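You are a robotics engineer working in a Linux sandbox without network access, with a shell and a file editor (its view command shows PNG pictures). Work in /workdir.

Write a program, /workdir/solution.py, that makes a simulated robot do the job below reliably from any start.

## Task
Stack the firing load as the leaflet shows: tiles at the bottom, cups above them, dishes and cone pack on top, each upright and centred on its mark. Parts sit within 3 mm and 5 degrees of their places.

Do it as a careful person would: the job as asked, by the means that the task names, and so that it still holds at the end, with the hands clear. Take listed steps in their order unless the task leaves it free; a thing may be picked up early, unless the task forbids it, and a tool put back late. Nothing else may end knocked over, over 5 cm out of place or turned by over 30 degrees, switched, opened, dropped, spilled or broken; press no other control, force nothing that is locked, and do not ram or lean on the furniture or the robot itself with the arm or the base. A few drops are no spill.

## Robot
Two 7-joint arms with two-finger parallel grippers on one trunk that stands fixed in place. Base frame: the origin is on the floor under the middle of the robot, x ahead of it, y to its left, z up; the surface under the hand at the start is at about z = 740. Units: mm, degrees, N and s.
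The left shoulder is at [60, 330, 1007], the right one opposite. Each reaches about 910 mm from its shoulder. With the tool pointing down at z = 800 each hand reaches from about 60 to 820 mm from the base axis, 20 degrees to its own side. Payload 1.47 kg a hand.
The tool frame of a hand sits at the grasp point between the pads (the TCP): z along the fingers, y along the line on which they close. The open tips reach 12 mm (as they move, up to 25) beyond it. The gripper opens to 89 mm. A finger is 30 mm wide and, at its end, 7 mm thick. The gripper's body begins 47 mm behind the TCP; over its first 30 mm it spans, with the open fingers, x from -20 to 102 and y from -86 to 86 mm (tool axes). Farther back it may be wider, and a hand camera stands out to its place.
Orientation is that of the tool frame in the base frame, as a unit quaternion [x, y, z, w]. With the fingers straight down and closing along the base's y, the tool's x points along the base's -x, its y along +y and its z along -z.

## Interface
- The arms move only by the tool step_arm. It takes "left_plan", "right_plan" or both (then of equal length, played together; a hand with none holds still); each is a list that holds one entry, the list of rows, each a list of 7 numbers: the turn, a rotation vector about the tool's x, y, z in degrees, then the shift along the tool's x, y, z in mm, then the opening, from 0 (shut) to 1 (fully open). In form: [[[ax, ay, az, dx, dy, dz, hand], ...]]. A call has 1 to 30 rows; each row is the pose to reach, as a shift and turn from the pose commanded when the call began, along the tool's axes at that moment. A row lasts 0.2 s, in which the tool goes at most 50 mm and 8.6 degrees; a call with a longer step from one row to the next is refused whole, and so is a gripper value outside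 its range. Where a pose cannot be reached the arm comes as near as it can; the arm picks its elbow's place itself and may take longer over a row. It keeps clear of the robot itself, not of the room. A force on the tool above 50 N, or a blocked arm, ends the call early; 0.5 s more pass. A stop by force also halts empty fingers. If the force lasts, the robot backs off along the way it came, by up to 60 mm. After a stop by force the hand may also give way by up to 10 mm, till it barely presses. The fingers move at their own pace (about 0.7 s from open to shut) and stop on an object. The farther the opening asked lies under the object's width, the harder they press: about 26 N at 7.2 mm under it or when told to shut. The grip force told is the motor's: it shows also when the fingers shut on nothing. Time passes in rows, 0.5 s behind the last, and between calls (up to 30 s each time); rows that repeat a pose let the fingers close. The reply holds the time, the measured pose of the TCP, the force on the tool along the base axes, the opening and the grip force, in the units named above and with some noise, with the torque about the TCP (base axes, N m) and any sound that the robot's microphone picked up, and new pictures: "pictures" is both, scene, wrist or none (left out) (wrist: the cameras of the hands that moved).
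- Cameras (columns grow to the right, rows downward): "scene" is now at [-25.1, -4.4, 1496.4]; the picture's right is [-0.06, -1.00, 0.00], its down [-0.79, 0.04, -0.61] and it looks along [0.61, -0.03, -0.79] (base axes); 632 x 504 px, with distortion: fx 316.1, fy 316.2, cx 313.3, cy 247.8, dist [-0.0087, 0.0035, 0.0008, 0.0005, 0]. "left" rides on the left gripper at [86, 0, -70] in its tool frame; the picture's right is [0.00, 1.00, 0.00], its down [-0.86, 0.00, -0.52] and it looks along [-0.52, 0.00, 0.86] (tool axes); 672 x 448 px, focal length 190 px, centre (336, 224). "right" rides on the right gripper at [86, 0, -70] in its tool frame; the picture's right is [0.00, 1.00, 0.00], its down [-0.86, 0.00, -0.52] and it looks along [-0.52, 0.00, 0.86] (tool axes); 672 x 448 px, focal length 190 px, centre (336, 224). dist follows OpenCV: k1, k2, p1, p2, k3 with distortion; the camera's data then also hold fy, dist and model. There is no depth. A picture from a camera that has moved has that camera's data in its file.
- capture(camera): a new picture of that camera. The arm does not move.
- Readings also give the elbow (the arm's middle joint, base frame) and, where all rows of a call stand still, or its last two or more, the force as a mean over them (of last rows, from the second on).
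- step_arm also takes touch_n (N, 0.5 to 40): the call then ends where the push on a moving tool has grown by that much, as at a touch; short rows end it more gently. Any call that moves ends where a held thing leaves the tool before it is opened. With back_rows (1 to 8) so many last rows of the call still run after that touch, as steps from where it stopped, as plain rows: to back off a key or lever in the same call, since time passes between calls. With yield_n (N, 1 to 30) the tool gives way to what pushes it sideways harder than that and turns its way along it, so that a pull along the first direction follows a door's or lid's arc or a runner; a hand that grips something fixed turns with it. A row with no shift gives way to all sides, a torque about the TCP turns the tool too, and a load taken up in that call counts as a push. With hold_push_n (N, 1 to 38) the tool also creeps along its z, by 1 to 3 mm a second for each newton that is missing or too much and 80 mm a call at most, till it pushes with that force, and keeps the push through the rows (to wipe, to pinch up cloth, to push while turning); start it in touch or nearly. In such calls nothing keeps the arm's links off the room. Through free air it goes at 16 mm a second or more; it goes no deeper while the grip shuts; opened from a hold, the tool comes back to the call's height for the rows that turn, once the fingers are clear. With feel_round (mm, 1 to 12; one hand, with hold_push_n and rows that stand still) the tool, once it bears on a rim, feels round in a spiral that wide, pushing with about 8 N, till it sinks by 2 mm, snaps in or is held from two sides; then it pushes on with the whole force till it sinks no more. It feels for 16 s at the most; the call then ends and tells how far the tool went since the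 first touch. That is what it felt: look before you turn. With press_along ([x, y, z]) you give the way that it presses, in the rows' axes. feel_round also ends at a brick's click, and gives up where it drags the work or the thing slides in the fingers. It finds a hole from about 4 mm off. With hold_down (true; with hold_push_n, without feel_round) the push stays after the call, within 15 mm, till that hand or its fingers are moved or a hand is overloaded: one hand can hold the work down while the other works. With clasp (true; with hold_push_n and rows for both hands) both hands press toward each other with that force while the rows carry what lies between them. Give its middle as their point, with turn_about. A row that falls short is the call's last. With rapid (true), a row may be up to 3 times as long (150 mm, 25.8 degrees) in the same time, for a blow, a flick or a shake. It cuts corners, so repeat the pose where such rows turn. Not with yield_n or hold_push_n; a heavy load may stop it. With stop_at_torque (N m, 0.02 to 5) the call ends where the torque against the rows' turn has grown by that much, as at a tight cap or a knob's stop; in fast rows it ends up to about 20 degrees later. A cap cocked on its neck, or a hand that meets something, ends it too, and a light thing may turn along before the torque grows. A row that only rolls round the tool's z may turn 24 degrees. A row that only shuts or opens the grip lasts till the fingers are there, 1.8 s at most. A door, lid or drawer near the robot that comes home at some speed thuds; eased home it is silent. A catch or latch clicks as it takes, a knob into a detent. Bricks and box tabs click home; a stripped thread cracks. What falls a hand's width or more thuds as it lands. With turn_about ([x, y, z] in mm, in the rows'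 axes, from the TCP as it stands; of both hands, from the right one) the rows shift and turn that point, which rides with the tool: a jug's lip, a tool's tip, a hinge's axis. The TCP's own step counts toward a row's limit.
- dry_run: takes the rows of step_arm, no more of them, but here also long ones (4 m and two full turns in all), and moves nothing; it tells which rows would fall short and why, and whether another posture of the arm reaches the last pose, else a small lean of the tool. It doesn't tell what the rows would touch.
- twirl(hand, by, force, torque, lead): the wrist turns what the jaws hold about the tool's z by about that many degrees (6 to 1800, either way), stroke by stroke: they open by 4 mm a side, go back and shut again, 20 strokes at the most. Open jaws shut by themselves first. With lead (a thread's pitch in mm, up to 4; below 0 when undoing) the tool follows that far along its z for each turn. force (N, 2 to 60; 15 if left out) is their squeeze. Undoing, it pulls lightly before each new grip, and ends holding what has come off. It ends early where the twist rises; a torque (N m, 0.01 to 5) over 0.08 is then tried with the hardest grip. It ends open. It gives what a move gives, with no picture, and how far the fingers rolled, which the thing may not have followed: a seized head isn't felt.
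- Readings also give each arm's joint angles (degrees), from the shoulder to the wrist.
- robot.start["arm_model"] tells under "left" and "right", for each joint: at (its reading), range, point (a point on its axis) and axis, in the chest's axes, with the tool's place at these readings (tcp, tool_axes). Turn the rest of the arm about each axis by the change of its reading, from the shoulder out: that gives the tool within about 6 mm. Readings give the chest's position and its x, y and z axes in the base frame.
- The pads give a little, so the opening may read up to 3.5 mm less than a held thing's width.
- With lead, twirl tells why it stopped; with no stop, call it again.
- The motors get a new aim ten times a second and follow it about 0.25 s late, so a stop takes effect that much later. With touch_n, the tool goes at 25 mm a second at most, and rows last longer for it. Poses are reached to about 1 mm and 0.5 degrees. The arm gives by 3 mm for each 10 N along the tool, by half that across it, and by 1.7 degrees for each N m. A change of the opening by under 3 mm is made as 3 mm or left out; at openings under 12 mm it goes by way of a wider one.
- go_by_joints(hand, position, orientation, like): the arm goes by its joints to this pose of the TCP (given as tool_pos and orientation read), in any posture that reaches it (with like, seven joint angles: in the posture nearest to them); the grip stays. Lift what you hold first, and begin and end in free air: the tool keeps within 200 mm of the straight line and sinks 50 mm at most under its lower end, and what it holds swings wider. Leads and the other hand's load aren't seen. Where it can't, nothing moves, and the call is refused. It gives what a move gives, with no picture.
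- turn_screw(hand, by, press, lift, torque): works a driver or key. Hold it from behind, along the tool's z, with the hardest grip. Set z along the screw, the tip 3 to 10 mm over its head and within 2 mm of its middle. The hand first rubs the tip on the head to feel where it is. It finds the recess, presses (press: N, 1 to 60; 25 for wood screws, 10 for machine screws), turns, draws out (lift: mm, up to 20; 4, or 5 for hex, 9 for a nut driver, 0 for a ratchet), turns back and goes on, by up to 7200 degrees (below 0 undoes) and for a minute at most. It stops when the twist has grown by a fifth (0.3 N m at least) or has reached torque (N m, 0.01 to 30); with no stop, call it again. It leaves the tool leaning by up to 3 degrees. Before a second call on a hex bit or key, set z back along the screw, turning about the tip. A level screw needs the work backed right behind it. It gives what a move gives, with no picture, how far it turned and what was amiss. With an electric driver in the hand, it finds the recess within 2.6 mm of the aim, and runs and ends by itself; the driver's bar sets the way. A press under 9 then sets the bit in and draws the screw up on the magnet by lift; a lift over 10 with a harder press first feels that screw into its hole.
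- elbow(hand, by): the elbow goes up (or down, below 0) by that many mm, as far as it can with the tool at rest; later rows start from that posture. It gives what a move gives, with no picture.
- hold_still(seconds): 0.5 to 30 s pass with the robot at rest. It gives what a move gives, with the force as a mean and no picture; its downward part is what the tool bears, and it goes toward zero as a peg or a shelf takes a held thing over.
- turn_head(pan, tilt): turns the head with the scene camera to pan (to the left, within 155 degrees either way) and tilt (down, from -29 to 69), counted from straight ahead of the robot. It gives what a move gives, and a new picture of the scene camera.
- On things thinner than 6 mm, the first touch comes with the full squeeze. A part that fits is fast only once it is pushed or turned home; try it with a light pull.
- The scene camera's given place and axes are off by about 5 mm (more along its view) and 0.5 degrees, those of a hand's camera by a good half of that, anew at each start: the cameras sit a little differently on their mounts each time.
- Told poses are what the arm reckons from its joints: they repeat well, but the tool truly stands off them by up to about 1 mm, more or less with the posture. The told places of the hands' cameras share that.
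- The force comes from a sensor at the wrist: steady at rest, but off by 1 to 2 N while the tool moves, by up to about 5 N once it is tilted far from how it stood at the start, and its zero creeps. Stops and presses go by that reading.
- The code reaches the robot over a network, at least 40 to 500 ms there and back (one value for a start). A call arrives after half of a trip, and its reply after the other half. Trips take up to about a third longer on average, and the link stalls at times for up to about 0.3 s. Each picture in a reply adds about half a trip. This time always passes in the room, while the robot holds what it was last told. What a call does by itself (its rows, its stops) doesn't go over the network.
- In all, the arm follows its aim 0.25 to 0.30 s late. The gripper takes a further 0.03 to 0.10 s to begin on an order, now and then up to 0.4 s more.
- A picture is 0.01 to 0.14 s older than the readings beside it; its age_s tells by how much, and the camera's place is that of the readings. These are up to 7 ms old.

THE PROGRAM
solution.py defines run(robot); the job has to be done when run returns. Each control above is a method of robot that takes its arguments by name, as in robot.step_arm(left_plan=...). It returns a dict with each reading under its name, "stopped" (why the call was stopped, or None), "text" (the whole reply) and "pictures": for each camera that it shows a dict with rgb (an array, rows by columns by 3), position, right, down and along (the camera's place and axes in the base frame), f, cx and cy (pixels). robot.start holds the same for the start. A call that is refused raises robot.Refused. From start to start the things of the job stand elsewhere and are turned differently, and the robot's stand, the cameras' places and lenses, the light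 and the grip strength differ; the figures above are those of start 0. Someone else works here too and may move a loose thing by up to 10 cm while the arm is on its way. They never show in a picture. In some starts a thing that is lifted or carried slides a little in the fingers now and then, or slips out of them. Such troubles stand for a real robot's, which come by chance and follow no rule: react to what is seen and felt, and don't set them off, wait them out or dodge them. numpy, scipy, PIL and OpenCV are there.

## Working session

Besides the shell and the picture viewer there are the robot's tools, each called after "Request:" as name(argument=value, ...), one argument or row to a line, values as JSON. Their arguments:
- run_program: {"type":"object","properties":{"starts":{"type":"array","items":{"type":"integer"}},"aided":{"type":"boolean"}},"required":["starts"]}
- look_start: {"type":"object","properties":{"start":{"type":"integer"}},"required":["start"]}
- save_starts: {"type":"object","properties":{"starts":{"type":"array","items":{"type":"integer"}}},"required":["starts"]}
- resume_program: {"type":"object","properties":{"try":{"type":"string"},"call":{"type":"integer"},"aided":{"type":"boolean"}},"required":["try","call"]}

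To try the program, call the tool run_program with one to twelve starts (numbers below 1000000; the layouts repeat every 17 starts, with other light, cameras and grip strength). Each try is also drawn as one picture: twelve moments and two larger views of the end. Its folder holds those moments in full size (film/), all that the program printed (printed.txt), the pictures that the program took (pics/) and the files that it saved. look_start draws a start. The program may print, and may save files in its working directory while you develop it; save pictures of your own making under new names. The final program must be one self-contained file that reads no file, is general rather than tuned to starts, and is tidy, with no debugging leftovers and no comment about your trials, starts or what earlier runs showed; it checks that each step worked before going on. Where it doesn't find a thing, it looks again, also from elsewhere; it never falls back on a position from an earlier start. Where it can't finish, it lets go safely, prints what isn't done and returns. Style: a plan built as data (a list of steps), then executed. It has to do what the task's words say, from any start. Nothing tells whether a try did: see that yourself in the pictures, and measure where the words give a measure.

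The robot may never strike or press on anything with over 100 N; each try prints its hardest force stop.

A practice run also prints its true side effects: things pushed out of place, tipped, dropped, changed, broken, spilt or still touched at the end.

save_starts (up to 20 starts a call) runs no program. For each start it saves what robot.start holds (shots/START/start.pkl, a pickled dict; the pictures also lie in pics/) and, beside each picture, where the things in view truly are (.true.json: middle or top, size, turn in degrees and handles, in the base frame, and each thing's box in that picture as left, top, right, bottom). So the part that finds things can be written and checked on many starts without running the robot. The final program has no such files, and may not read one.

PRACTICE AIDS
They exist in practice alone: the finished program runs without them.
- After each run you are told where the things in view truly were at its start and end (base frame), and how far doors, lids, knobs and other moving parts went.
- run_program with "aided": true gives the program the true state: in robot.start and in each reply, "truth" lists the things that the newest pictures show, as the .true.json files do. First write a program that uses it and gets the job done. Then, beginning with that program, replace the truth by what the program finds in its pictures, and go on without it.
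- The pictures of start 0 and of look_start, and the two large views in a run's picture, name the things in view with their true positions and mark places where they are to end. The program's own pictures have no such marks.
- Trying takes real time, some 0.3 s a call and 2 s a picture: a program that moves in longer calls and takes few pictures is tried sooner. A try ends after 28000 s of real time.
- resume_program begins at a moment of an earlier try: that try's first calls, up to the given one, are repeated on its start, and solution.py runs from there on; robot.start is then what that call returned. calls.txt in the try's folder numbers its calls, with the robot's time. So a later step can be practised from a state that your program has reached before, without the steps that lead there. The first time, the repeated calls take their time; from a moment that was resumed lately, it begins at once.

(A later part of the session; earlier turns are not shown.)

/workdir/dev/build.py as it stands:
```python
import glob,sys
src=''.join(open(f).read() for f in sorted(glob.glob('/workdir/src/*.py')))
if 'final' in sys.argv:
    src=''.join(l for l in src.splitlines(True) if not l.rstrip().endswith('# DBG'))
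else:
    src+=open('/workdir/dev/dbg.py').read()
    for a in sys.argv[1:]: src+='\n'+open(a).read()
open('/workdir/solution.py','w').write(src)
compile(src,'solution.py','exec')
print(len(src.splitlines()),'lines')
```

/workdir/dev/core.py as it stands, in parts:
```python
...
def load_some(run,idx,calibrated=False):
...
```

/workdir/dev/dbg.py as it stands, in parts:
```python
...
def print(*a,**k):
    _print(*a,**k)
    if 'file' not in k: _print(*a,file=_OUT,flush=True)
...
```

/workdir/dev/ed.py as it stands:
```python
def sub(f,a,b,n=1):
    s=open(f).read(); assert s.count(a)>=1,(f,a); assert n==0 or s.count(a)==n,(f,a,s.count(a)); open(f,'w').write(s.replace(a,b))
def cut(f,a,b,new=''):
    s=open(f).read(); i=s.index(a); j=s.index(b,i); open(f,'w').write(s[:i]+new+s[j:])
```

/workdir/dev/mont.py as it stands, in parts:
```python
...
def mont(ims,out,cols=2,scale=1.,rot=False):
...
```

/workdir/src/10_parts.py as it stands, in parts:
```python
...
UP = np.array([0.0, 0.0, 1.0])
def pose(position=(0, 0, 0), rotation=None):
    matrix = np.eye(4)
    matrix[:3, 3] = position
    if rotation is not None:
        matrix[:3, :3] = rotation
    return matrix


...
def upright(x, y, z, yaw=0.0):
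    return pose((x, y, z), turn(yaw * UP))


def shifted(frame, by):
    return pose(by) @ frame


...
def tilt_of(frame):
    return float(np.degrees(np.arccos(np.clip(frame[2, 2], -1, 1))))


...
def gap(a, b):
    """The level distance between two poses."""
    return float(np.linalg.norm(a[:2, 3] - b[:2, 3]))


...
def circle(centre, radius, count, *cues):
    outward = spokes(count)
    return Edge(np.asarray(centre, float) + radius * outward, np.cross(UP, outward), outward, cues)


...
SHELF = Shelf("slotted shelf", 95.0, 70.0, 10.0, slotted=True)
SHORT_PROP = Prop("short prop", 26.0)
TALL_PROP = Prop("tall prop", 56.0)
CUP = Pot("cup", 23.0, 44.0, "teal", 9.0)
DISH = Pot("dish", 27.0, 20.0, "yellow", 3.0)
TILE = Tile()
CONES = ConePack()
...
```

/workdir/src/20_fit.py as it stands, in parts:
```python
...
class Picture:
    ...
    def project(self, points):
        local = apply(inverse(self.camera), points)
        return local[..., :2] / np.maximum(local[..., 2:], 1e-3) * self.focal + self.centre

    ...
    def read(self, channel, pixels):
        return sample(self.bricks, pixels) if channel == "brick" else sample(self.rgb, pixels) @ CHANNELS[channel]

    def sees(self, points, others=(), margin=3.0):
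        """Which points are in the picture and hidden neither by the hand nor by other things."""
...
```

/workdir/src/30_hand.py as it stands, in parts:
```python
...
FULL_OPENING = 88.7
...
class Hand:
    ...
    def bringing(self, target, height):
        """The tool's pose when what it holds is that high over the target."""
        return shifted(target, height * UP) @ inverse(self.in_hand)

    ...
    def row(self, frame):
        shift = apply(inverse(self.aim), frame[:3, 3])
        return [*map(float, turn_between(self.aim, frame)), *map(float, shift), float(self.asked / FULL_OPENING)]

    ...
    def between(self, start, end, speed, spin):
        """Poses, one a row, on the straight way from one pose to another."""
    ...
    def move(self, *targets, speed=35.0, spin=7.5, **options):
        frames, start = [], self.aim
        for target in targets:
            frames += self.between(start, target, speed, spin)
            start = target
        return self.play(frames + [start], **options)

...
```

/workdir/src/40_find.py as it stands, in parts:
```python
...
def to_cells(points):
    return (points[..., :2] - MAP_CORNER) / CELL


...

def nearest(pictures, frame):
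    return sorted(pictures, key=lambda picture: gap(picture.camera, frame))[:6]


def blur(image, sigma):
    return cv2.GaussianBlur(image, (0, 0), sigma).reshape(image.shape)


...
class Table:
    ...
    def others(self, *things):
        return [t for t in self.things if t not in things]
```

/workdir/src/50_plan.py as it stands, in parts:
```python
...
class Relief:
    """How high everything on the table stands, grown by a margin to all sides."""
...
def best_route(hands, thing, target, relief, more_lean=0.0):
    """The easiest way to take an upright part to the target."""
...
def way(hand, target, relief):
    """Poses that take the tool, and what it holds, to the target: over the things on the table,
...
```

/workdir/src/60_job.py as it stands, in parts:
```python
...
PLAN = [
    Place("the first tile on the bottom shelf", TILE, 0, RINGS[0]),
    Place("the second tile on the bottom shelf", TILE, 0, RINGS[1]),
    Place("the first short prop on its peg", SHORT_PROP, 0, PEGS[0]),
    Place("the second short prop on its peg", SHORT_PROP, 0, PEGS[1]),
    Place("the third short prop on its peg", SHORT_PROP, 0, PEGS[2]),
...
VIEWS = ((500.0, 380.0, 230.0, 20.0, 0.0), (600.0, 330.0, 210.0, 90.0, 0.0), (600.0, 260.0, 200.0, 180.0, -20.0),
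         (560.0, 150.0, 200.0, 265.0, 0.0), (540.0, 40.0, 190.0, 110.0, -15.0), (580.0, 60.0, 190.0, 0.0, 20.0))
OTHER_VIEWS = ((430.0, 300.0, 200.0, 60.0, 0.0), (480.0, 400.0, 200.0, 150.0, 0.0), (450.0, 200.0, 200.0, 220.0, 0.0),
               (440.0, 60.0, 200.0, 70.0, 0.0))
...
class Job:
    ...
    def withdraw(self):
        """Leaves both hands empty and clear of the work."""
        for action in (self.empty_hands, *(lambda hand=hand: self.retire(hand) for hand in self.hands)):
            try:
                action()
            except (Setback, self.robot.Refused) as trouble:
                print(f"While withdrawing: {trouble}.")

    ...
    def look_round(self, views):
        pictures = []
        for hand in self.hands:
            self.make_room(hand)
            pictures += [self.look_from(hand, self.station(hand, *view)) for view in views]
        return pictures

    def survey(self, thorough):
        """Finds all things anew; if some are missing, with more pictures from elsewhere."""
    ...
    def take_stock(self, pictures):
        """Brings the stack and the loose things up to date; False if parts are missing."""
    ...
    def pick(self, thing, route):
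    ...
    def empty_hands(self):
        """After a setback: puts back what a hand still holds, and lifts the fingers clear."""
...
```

View /workdir/dev/a.png

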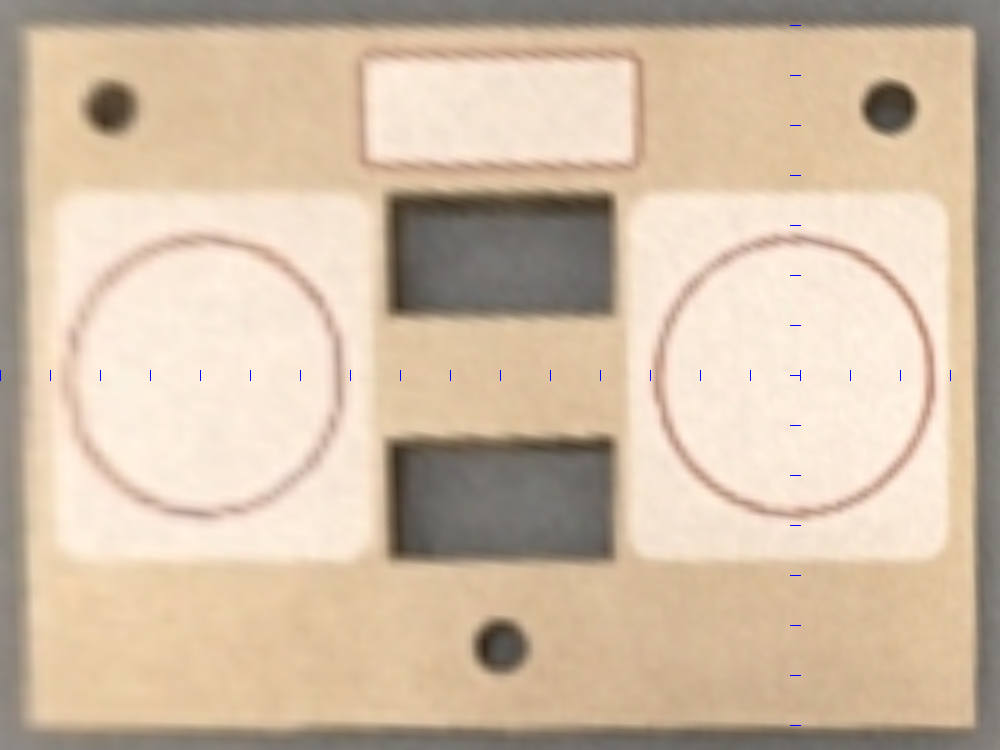

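```bash
cd /workdir; cat > dev/gather.py <<'EOF'

# ---- practice: drops parts in mid-carry and photographs the outcome
def _drop(job,thing,rng):
    step=rng.choice([s for s in PLAN if getattr(s,'kind',None) is thing.kind])
    target=job.base.pose@upright(*step.spot,14+step.rise+(0,36,102)[step.level])
    route=best_route(job.hands,thing,target,Relief(job.table,[thing]))
    if not np.isfinite(route.cost): return
    job.pick(thing,route); hand=route.hand
    frames=way(hand,hand.bringing(target@upright(0,0,0,route.twist),thing.kind.lead+thing.kind.engages),Relief(job.table,[thing]))
    fs=[];start=hand.aim
    for f in frames: fs+=hand.between(start,f,35.,7.5); start=f
    k=min(int(rng.integers(3,10)),len(fs)-3)
    rows=[hand.row(f) for f in fs[:k+3]]
    for r in rows[k:]: r[6]=min(1.,(hand.held_width+10)/FULL_OPENING)
    print('LETGO',thing.kind.name,(fs[k]@hand.in_hand)[:3,3].round())
    hand.read(job.robot.step_arm(**{hand.name+'_plan':[rows]})); hand.aim=hand.pose; hand.held=None
    hand.asked=hand.held_width+10
    hand.move(shifted(hand.aim,40*UP))
    job.table.things=job.table.others(thing)
    P=fs[k+1]@hand.in_hand
    cv2.circle(job.table.bulk,tuple(int(c) for c in to_cells(P[:3,3])),55 if thing.kind is SHELF else 25,60.,-1)
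def _run(robot):
    cv2.setNumThreads(1)
    job=Job(robot); rng=np.random.default_rng(int(np.asarray(robot.start['pictures']['scene']['rgb'],int).sum()))
    job.survey(False)
    for kinds in ((SHORT_PROP,TALL_PROP,CUP,DISH,CONES),(SHORT_PROP,TALL_PROP,CUP,DISH,SHELF),(TILE,TILE)):
        for kind in kinds:
            c=[t for t in job.table.things if t.kind is kind and tilt_of(t.pose)<1]
            try:
                if c: _drop(job,c[rng.integers(len(c))],rng)
            except (Setback,robot.Refused) as e:
                print(e); job.empty_hands()
        ps=job.look_round(VIEWS)+job.look_round(OTHER_VIEWS)
        print('SURVEY',ps[0].index,ps[-1].index); seen=[]
        for p in ps[::-1]:
            for t in p.truth or []:
                if t['name'] in _KINDS and not any(np.linalg.norm(np.subtract(t['centre'],o))<5 for o in seen):
                    seen.append(t['centre'])
                    if t['tilt']>1 or t['foot_top_z'][0]>742: print('  ',t['name'],t['centre'],t['yaw'],t['tilt'])
        if TILE not in kinds: job.take_stock(ps)
    job.withdraw()
check_stock=lambda *a:None
EOF
python3 dev/build.py dev/gather.py
```

```text
1975 lines
```

Request:
run_program(
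  starts=[105,107,109,110,112],
  aided=true,
)

```text
start 105: the program ran to its end; ended at 755 s after 287 calls; force stops 0; side effects: load tall2 broken; picture: runs/019_start105/film.png
truly, at the start (base frame, mm): bottom kiln shelf middle [640.0, -93.0, 750.0], turned -91.0 degrees; unfired pink tile middle [483.0, -241.0, 744.0], turned 88.0 degrees; unfired pink tile middle [448.0, -311.0, 744.0], turned -96.0 degrees; short kiln prop middle [459.0, -100.0, 761.0], turned 117.0 degrees; short kiln prop middle [522.0, 213.0, 761.0], turned 75.0 degrees; short kiln prop middle [542.0, 136.0, 761.0], turned 125.0 degrees; slotted kiln shelf middle [712.0, 210.0, 745.0], turned -76.0 degrees; unfired teal cup middle [520.0, -154.0, 762.0], turned -80.0 degrees; unfired teal cup middle [569.0, -298.0, 762.0], turned -110.0 degrees; tall kiln prop middle [513.0, 321.0, 776.0], turned 166.0 degrees; tall kiln prop middle [474.0, 136.0, 776.0], turned -24.0 degrees; tall kiln prop middle [510.0, -37.0, 776.0], turned -25.0 degrees; slotted kiln shelf middle [702.0, -314.0, 745.0], turned -99.0 degrees; unfired yellow dish middle [492.0, -422.0, 750.0], turned -85.0 degrees; unfired yellow dish middle [576.0, -392.0, 750.0], turned -90.0 degrees; cone pack middle [527.0, 77.0, 758.0], turned 8.0 degrees
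truly, at the end (base frame, mm): bottom kiln shelf middle [640.0, -92.0, 750.0], turned -91.0 degrees; unfired pink tile middle [483.0, -241.0, 744.0], turned 88.0 degrees; unfired pink tile middle [572.0, -210.0, 752.0], turned -86.0 degrees; short kiln prop middle [626.0, -156.0, 775.0], turned 135.0 degrees; short kiln prop middle [598.0, 105.0, 761.0], turned 76.0 degrees; short kiln prop middle [542.0, 136.0, 761.0], turned 125.0 degrees; slotted kiln shelf middle [692.0, 56.0, 762.0], turned -77.0 degrees; unfired teal cup middle [424.0, -100.0, 762.0], turned -130.0 degrees; unfired teal cup middle [497.0, -170.0, 762.0], turned 72.0 degrees; tall kiln prop middle [513.0, 321.0, 776.0], turned 166.0 degrees; tall kiln prop middle [634.0, 97.0, 752.0], turned -35.0 degrees; tall kiln prop middle [5113.0, -13506.0, -59968.0], turned 156.0 degrees; slotted kiln shelf middle [702.0, -314.0, 745.0], turned -99.0 degrees; unfired yellow dish middle [581.0, -266.0, 750.0], turned -81.0 degrees; unfired yellow dish middle [586.0, -357.0, 750.0], turned -90.0 degrees; cone pack middle [563.0, 41.0, 758.0], turned -15.0 degrees
LETGO short prop [614.  94. 785.]
LETGO tall prop [559. -72. 812.]
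LETGO cup [619. -57. 827.]
LETGO dish [ 582. -258.  828.]
LETGO cone pack [570.  33. 827.]
SURVEY 27 46
   unfired teal cup [603.0, -15.0, 776.0] -62.0 87
   tall kiln prop [508.0, -24.0, 752.0] 44.0 90
   unfired yellow dish [588.0, -263.0, 762.0] -64.0 44
LETGO short prop [ 649. -159.  788.]
LETGO tall prop [614.  40. 844.]
LETGO cup [ 616. -136.  826.]
LETGO dish [ 591. -341.  794.]
LETGO slotted shelf [674.  47. 826.]
SURVEY 62 81
   short kiln prop [625.0, -159.0, 775.0] 135.0 0
   slotted kiln shelf [692.0, 56.0, 762.0] -77.0 13
   unfired teal cup [424.0, -100.0, 762.0] -130.0 87
   unfired teal cup [497.0, -170.0, 762.0] 72.0 87
   tall kiln prop [634.0, 97.0, 752.0] -35.0 90
   tall kiln prop [5113.0, -13506.0, -59968.0] 156.0 26
LETGO tile [ 585. -198.  783.]
SURVEY 85 104
   unfired pink tile [572.0, -210.0, 752.0] -86.0 19
   short kiln prop [626.0, -156.0, 775.0] 135.0 0
   slotted kiln shelf [692.0, 56.0, 762.0] -77.0 13
   unfired teal cup [424.0, -100.0, 762.0] -130.0 87
   unfired teal cup [497.0, -170.0, 762.0] 72.0 87
   tall kiln prop [634.0, 97.0, 752.0] -35.0 90
   tall kiln prop [5113.0, -13506.0, -59968.0] 156.0 26
cpu 148 pictures 105

start 107: the program ran to its end; ended at 803 s after 290 calls; force stops 0; side effects: none; picture: runs/019_start107/film.png
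truly, at the start (base frame, mm): bottom kiln shelf middle [511.0, -67.0, 750.0], turned -167.0 degrees; unfired pink tile middle [353.0, -228.0, 744.0], turned 36.0 degrees; unfired pink tile middle [501.0, -358.0, 744.0], turned 23.0 degrees; short kiln prop middle [335.0, -85.0, 761.0], turned -120.0 degrees; short kiln prop middle [468.0, 60.0, 761.0], turned -130.0 degrees; short kiln prop middle [346.0, 51.0, 761.0], turned 167.0 degrees; slotted kiln shelf middle [696.0, 269.0, 745.0], turned 0.0 degrees; unfired teal cup middle [447.0, -217.0, 762.0], turned -64.0 degrees; unfired teal cup middle [385.0, -306.0, 762.0], turned 104.0 degrees; tall kiln prop middle [503.0, 166.0, 776.0], turned 51.0 degrees; tall kiln prop middle [615.0, 66.0, 776.0], turned -131.0 degrees; tall kiln prop middle [550.0, 255.0, 776.0], turned -159.0 degrees; slotted kiln shelf middle [625.0, -311.0, 745.0], turned -90.0 degrees; unfired yellow dish middle [423.0, -474.0, 750.0], turned 30.0 degrees; unfired yellow dish middle [523.0, -513.0, 750.0], turned -44.0 degrees; cone pack middle [325.0, -141.0, 758.0], turned 177.0 degrees
truly, at the end (base frame, mm): bottom kiln shelf middle [511.0, -67.0, 750.0], turned -167.0 degrees; unfired pink tile middle [451.0, -123.0, 762.0], turned 83.0 degrees; unfired pink tile middle [520.0, -284.0, 744.0], turned 45.0 degrees; short kiln prop middle [471.0, -24.0, 775.0], turned -123.0 degrees; short kiln prop middle [523.0, 129.0, 761.0], turned -77.0 degrees; short kiln prop middle [346.0, 51.0, 761.0], turned 167.0 degrees; slotted kiln shelf middle [609.0, 241.0, 757.0], turned -11.0 degrees; unfired teal cup middle [457.0, -192.0, 762.0], turned -121.0 degrees; unfired teal cup middle [392.0, -176.0, 762.0], turned 10.0 degrees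; tall kiln prop middle [489.0, 104.0, 776.0], turned 59.0 degrees; tall kiln prop middle [542.0, 78.0, 752.0], turned 176.0 degrees; tall kiln prop middle [492.0, 260.0, 753.0], turned -105.0 degrees; slotted kiln shelf middle [625.0, -311.0, 745.0], turned -90.0 degrees; unfired yellow dish middle [423.0, -474.0, 750.0], turned 30.0 degrees; unfired yellow dish middle [484.0, -336.0, 750.0], turned 15.0 degrees; cone pack middle [364.0, -138.0, 758.0], turned 172.0 degrees
the short prop is not where it was
LETGO tall prop [540.  15. 814.]
LETGO cup [ 407. -230.  825.]
LETGO dish [ 491. -318.  810.]
LETGO cone pack [ 374. -135.  804.]
SURVEY 25 44
   unfired teal cup [372.0, -179.0, 762.0] 9.0 87
   tall kiln prop [542.0, 78.0, 752.0] 176.0 90
   unfired yellow dish [477.0, -330.0, 756.0] -19.0 16
LETGO short prop [489. -18. 794.]
LETGO tall prop [489.  88. 834.]
LETGO cup [ 449. -163.  788.]
the dish is not where it was
LETGO slotted shelf [611. 239. 839.]
SURVEY 58 77
   short kiln prop [471.0, -24.0, 775.0] -123.0 0
   slotted kiln shelf [609.0, 241.0, 757.0] -11.0 7
   unfired teal cup [372.0, -179.0, 762.0] 9.0 87
   tall kiln prop [542.0, 78.0, 752.0] 176.0 90
   tall kiln prop [492.0, 260.0, 753.0] -105.0 87
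   unfired yellow dish [477.0, -330.0, 756.0] -19.0 16
LETGO tile [ 469. -134.  808.]
LETGO tile [ 517. -279.  788.]
SURVEY 84 103
   unfired pink tile [451.0, -123.0, 762.0] 83.0 10
   short kiln prop [471.0, -24.0, 775.0] -123.0 0
   slotted kiln shelf [609.0, 241.0, 757.0] -11.0 7
   unfired teal cup [392.0, -176.0, 762.0] 10.0 87
   tall kiln prop [542.0, 78.0, 752.0] 176.0 90
   tall kiln prop [492.0, 260.0, 753.0] -105.0 87
cpu 204 pictures 104

start 109: the program ran to its end; ended at 814 s after 292 calls; force stops 0; side effects: none; picture: runs/019_start109/film.png
truly, at the start (base frame, mm): bottom kiln shelf middle [622.0, 31.0, 750.0], turned 83.0 degrees; unfired pink tile middle [461.0, -174.0, 744.0], turned 96.0 degrees; unfired pink tile middle [415.0, -253.0, 744.0], turned 22.0 degrees; short kiln prop middle [474.0, 110.0, 761.0], turned -88.0 degrees; short kiln prop middle [433.0, 10.0, 761.0], turned -117.0 degrees; short kiln prop middle [492.0, 4.0, 761.0], turned -161.0 degrees; slotted kiln shelf middle [648.0, 261.0, 745.0], turned 169.0 degrees; unfired teal cup middle [530.0, -150.0, 762.0], turned -89.0 degrees; unfired teal cup middle [523.0, -290.0, 762.0], turned -90.0 degrees; tall kiln prop middle [423.0, -50.0, 776.0], turned 64.0 degrees; tall kiln prop middle [484.0, 187.0, 776.0], turned -107.0 degrees; tall kiln prop middle [424.0, 91.0, 776.0], turned -20.0 degrees; slotted kiln shelf middle [664.0, -221.0, 745.0], turned -84.0 degrees; unfired yellow dish middle [542.0, -475.0, 750.0], turned 85.0 degrees; unfired yellow dish middle [512.0, -368.0, 750.0], turned -134.0 degrees; cone pack middle [402.0, -112.0, 758.0], turned -5.0 degrees
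truly, at the end (base frame, mm): bottom kiln shelf middle [622.0, 31.0, 750.0], turned 83.0 degrees; unfired pink tile middle [499.0, -114.0, 744.0], turned 94.0 degrees; unfired pink tile middle [539.0, -122.0, 750.0], turned 11.0 degrees; short kiln prop middle [575.0, 87.0, 766.0], turned -91.0 degrees; short kiln prop middle [429.0, 11.0, 761.0], turned -118.0 degrees; short kiln prop middle [532.0, 2.0, 756.0], turned -138.0 degrees; slotted kiln shelf middle [648.0, 261.0, 745.0], turned 169.0 degrees; unfired teal cup middle [583.0, -111.0, 761.0], turned -1.0 degrees; unfired teal cup middle [525.0, -253.0, 762.0], turned -106.0 degrees; tall kiln prop middle [454.0, -1.0, 776.0], turned 47.0 degrees; tall kiln prop middle [484.0, 187.0, 776.0], turned -107.0 degrees; tall kiln prop middle [489.0, 147.0, 752.0], turned -23.0 degrees; slotted kiln shelf middle [664.0, -221.0, 745.0], turned -84.0 degrees; unfired yellow dish middle [569.0, -360.0, 750.0], turned 98.0 degrees; unfired yellow dish middle [501.0, -368.0, 750.0], turned -129.0 degrees; cone pack middle [460.0, -60.0, 758.0], turned 24.0 degrees
LETGO short prop [498. 100. 771.]
LETGO tall prop [456.  84. 844.]
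LETGO cup [596. -53. 808.]
LETGO dish [ 552. -415.  782.]
LETGO cone pack [462. -56. 850.]
SURVEY 27 46
   unfired teal cup [582.0, -111.0, 762.0] 1.0 87
   tall kiln prop [483.0, 141.0, 752.0] -26.0 90
LETGO short prop [548.  82. 790.]
LETGO tall prop [474.   7. 839.]
LETGO cup [ 543. -233.  777.]
LETGO dish [ 566. -339.  796.]
SURVEY 59 78
   short kiln prop [575.0, 87.0, 766.0] -91.0 91
   short kiln prop [532.0, 2.0, 756.0] -138.0 76
   unfired teal cup [582.0, -111.0, 762.0] 1.0 87
   tall kiln prop [489.0, 147.0, 752.0] -23.0 90
LETGO tile [ 505. -101.  791.]
LETGO tile [ 545. -104.  810.]
SURVEY 85 104
   unfired pink tile [539.0, -122.0, 750.0] 11.0 13
   short kiln prop [575.0, 87.0, 766.0] -91.0 91
   short kiln prop [532.0, 2.0, 756.0] -138.0 76
   unfired teal cup [583.0, -111.0, 761.0] -1.0 87
   tall kiln prop [489.0, 147.0, 752.0] -23.0 90
cpu 132 pictures 105

start 110: the program ran to its end; ended at 859 s after 293 calls; force stops 0; side effects: none; picture: runs/019_start110/film.png
truly, at the start (base frame, mm): bottom kiln shelf middle [580.0, -2.0, 750.0], turned -91.0 degrees; unfired pink tile middle [352.0, -164.0, 744.0], turned -8.0 degrees; unfired pink tile middle [354.0, -277.0, 744.0], turned 12.0 degrees; short kiln prop middle [374.0, -96.0, 761.0], turned -26.0 degrees; short kiln prop middle [414.0, 276.0, 761.0], turned -8.0 degrees; short kiln prop middle [505.0, 139.0, 761.0], turned 11.0 degrees; slotted kiln shelf middle [557.0, 292.0, 745.0], turned 53.0 degrees; unfired teal cup middle [467.0, -171.0, 762.0], turned -142.0 degrees; unfired teal cup middle [481.0, -276.0, 762.0], turned -126.0 degrees; tall kiln prop middle [393.0, 136.0, 776.0], turned -108.0 degrees; tall kiln prop middle [540.0, -202.0, 776.0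], turned -46.0 degrees; tall kiln prop middle [371.0, 46.0, 776.0], turned 68.0 degrees; slotted kiln shelf middle [664.0, -365.0, 745.0], turned 100.0 degrees; unfired yellow dish middle [440.0, -458.0, 750.0], turned -145.0 degrees; unfired yellow dish middle [530.0, -387.0, 750.0], turned -78.0 degrees; cone pack middle [432.0, 78.0, 758.0], turned 93.0 degrees
truly, at the end (base frame, mm): 
LETGO short prop [519.  -1. 782.]
LETGO tall prop [474.  52. 840.]
LETGO cup [512. -77. 820.]
LETGO dish [ 485. -290.  816.]
SURVEY 24 43
   short kiln prop [473.0, 108.0, 752.0] 82.0 91
   unfired teal cup [431.0, -135.0, 762.0] -65.0 87
   tall kiln prop [468.0, 6.0, 752.0] 179.0 90
   unfired yellow dish [473.0, -346.0, 750.0] 137.0 180
LETGO short prop [534. 124. 800.]
LETGO tall prop [513.  62. 844.]
LETGO cup [ 486. -219.  809.]
LETGO dish [ 541. -283.  806.]
LETGO slotted shelf [563. 219. 813.]
SURVEY 59 78
LETGO tile [ 467. -110.  808.]
LETGO tile [ 383. -148.  808.]
SURVEY 85 104
cpu 147 pictures 105

start 112: the program ran to its end; ended at 754 s after 280 calls; force stops 0; side effects: none; picture: runs/019_start112/film.png
truly, at the start (base frame, mm): bottom kiln shelf middle [578.0, 84.0, 750.0], turned -91.0 degrees; unfired pink tile middle [393.0, 19.0, 744.0], turned -55.0 degrees; unfired pink tile middle [377.0, -86.0, 744.0], turned 107.0 degrees; short kiln prop middle [428.0, 370.0, 761.0], turned 131.0 degrees; short kiln prop middle [465.0, 178.0, 761.0], turned -131.0 degrees; short kiln prop middle [350.0, 242.0, 761.0], turned 107.0 degrees; slotted kiln shelf middle [603.0, 289.0, 745.0], turned -180.0 degrees; unfired teal cup middle [454.0, -71.0, 762.0], turned 50.0 degrees; unfired teal cup middle [450.0, -183.0, 762.0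], turned 103.0 degrees; tall kiln prop middle [371.0, 459.0, 776.0], turned 152.0 degrees; tall kiln prop middle [393.0, 305.0, 776.0], turned 39.0 degrees; tall kiln prop middle [398.0, 256.0, 776.0], turned 127.0 degrees; slotted kiln shelf middle [604.0, -195.0, 745.0], turned -90.0 degrees; unfired yellow dish middle [357.0, -234.0, 750.0], turned -18.0 degrees; unfired yellow dish middle [455.0, -323.0, 750.0], turned 144.0 degrees; cone pack middle [389.0, 183.0, 758.0], turned 31.0 degrees
truly, at the end (base frame, mm): bottom kiln shelf middle [578.0, 84.0, 750.0], turned -91.0 degrees; unfired pink tile middle [393.0, 19.0, 744.0], turned -55.0 degrees; unfired pink tile middle [395.0, -53.0, 744.0], turned 103.0 degrees; short kiln prop middle [461.0, 325.0, 761.0], turned 137.0 degrees; short kiln prop middle [465.0, 178.0, 761.0], turned -131.0 degrees; short kiln prop middle [365.0, 217.0, 752.0], turned -85.0 degrees; slotted kiln shelf middle [603.0, 289.0, 745.0], turned -180.0 degrees; unfired teal cup middle [519.0, 6.0, 776.0], turned 59.0 degrees; unfired teal cup middle [450.0, -183.0, 762.0], turned 103.0 degrees; tall kiln prop middle [371.0, 459.0, 776.0], turned 152.0 degrees; tall kiln prop middle [448.0, 221.0, 752.0], turned -30.0 degrees; tall kiln prop middle [398.0, 256.0, 776.0], turned 127.0 degrees; slotted kiln shelf middle [603.0, -176.0, 756.0], turned -90.0 degrees; unfired yellow dish middle [357.0, -234.0, 750.0], turned -18.0 degrees; unfired yellow dish middle [527.0, -134.0, 753.0], turned 109.0 degrees; cone pack middle [408.0, 168.0, 758.0], turned 20.0 degrees
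LETGO short prop [486. 312. 776.]
LETGO tall prop [479. 254. 844.]
LETGO cup [512. -26. 786.]
LETGO dish [ 481. -223.  809.]
LETGO cone pack [418. 171. 811.]
SURVEY 27 46
   tall kiln prop [448.0, 221.0, 752.0] -30.0 90
LETGO short prop [374. 219. 812.]
LETGO cup [535.  29. 785.]
LETGO dish [ 530. -107.  815.]
LETGO slotted shelf [ 602. -163.  814.]
SURVEY 59 78
   short kiln prop [365.0, 217.0, 752.0] -85.0 91
   unfired teal cup [519.0, 6.0, 776.0] 59.0 0
   tall kiln prop [448.0, 221.0, 752.0] -30.0 90
   slotted kiln shelf [603.0, -176.0, 756.0] -90.0 9
   unfired yellow dish [527.0, -134.0, 753.0] 109.0 8
LETGO tile [404. -33. 772.]
SURVEY 82 101
   short kiln prop [365.0, 217.0, 752.0] -85.0 91
   unfired teal cup [519.0, 6.0, 776.0] 59.0 0
   tall kiln prop [448.0, 221.0, 752.0] -30.0 90
   slotted kiln shelf [603.0, -176.0, 756.0] -90.0 9
   unfired yellow dish [527.0, -134.0, 753.0] 109.0 8
cpu 140 pictures 102
```

```bash
cd /workdir; export OMP_NUM_THREADS=1
python3 - <<'EOF'
import sys; sys.path.insert(0,'dev')
from ed import *
cut('src/40_find.py','def nearest(','def blur(','''def nearest(pictures, frame):
    """The pictures that show a spot from nearest by."""
    return sorted(pictures, key=lambda p: gap(p.camera, frame) + 1000.0 * (not p.sees(frame[None, :3, 3])[0]))[:6]


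''')
EOF
cat > dev/views.py <<'EOF'
import sys; sys.path.insert(0,'/workdir/dev')
from core import *
def crops(run,a,b,c,size=70,n=4,px=250):
    P,H=load_some(run,range(a,b+1),True); ims=[]
    for p in nearest(P,pose(c))[:n]:
        u,v=p.project(np.array(c,float)); half=int(p.focal[0]*size/np.linalg.norm(p.eye-c)); s=px/(2*half)
        ims.append(cv2.warpAffine(np.ascontiguousarray(p.rgb[:,:,::-1]),np.array([[s,0,-(u-half)*s],[0,s,-(v-half)*s]]),(px,px),flags=cv2.INTER_CUBIC)[::-1,::-1])
    return ims
if __name__=='__main__':
    mont(crops('runs/019_start109',59,78,(555,50,760),100,5)+crops('runs/019_start110',24,43,(473,-346,750),60,2)+crops('runs/019_start105',27,46,(588,-263,762),60,3)+crops('runs/019_start105',62,81,(660,70,762),140,2)+crops('runs/019_start107',58,77,(471,-24,775),60,3)+crops('runs/019_start110',85,104,(520,0,750),330,5),'dev/a.png',5,1)
EOF
python3 dev/views.py
```

```text
(no output)
```

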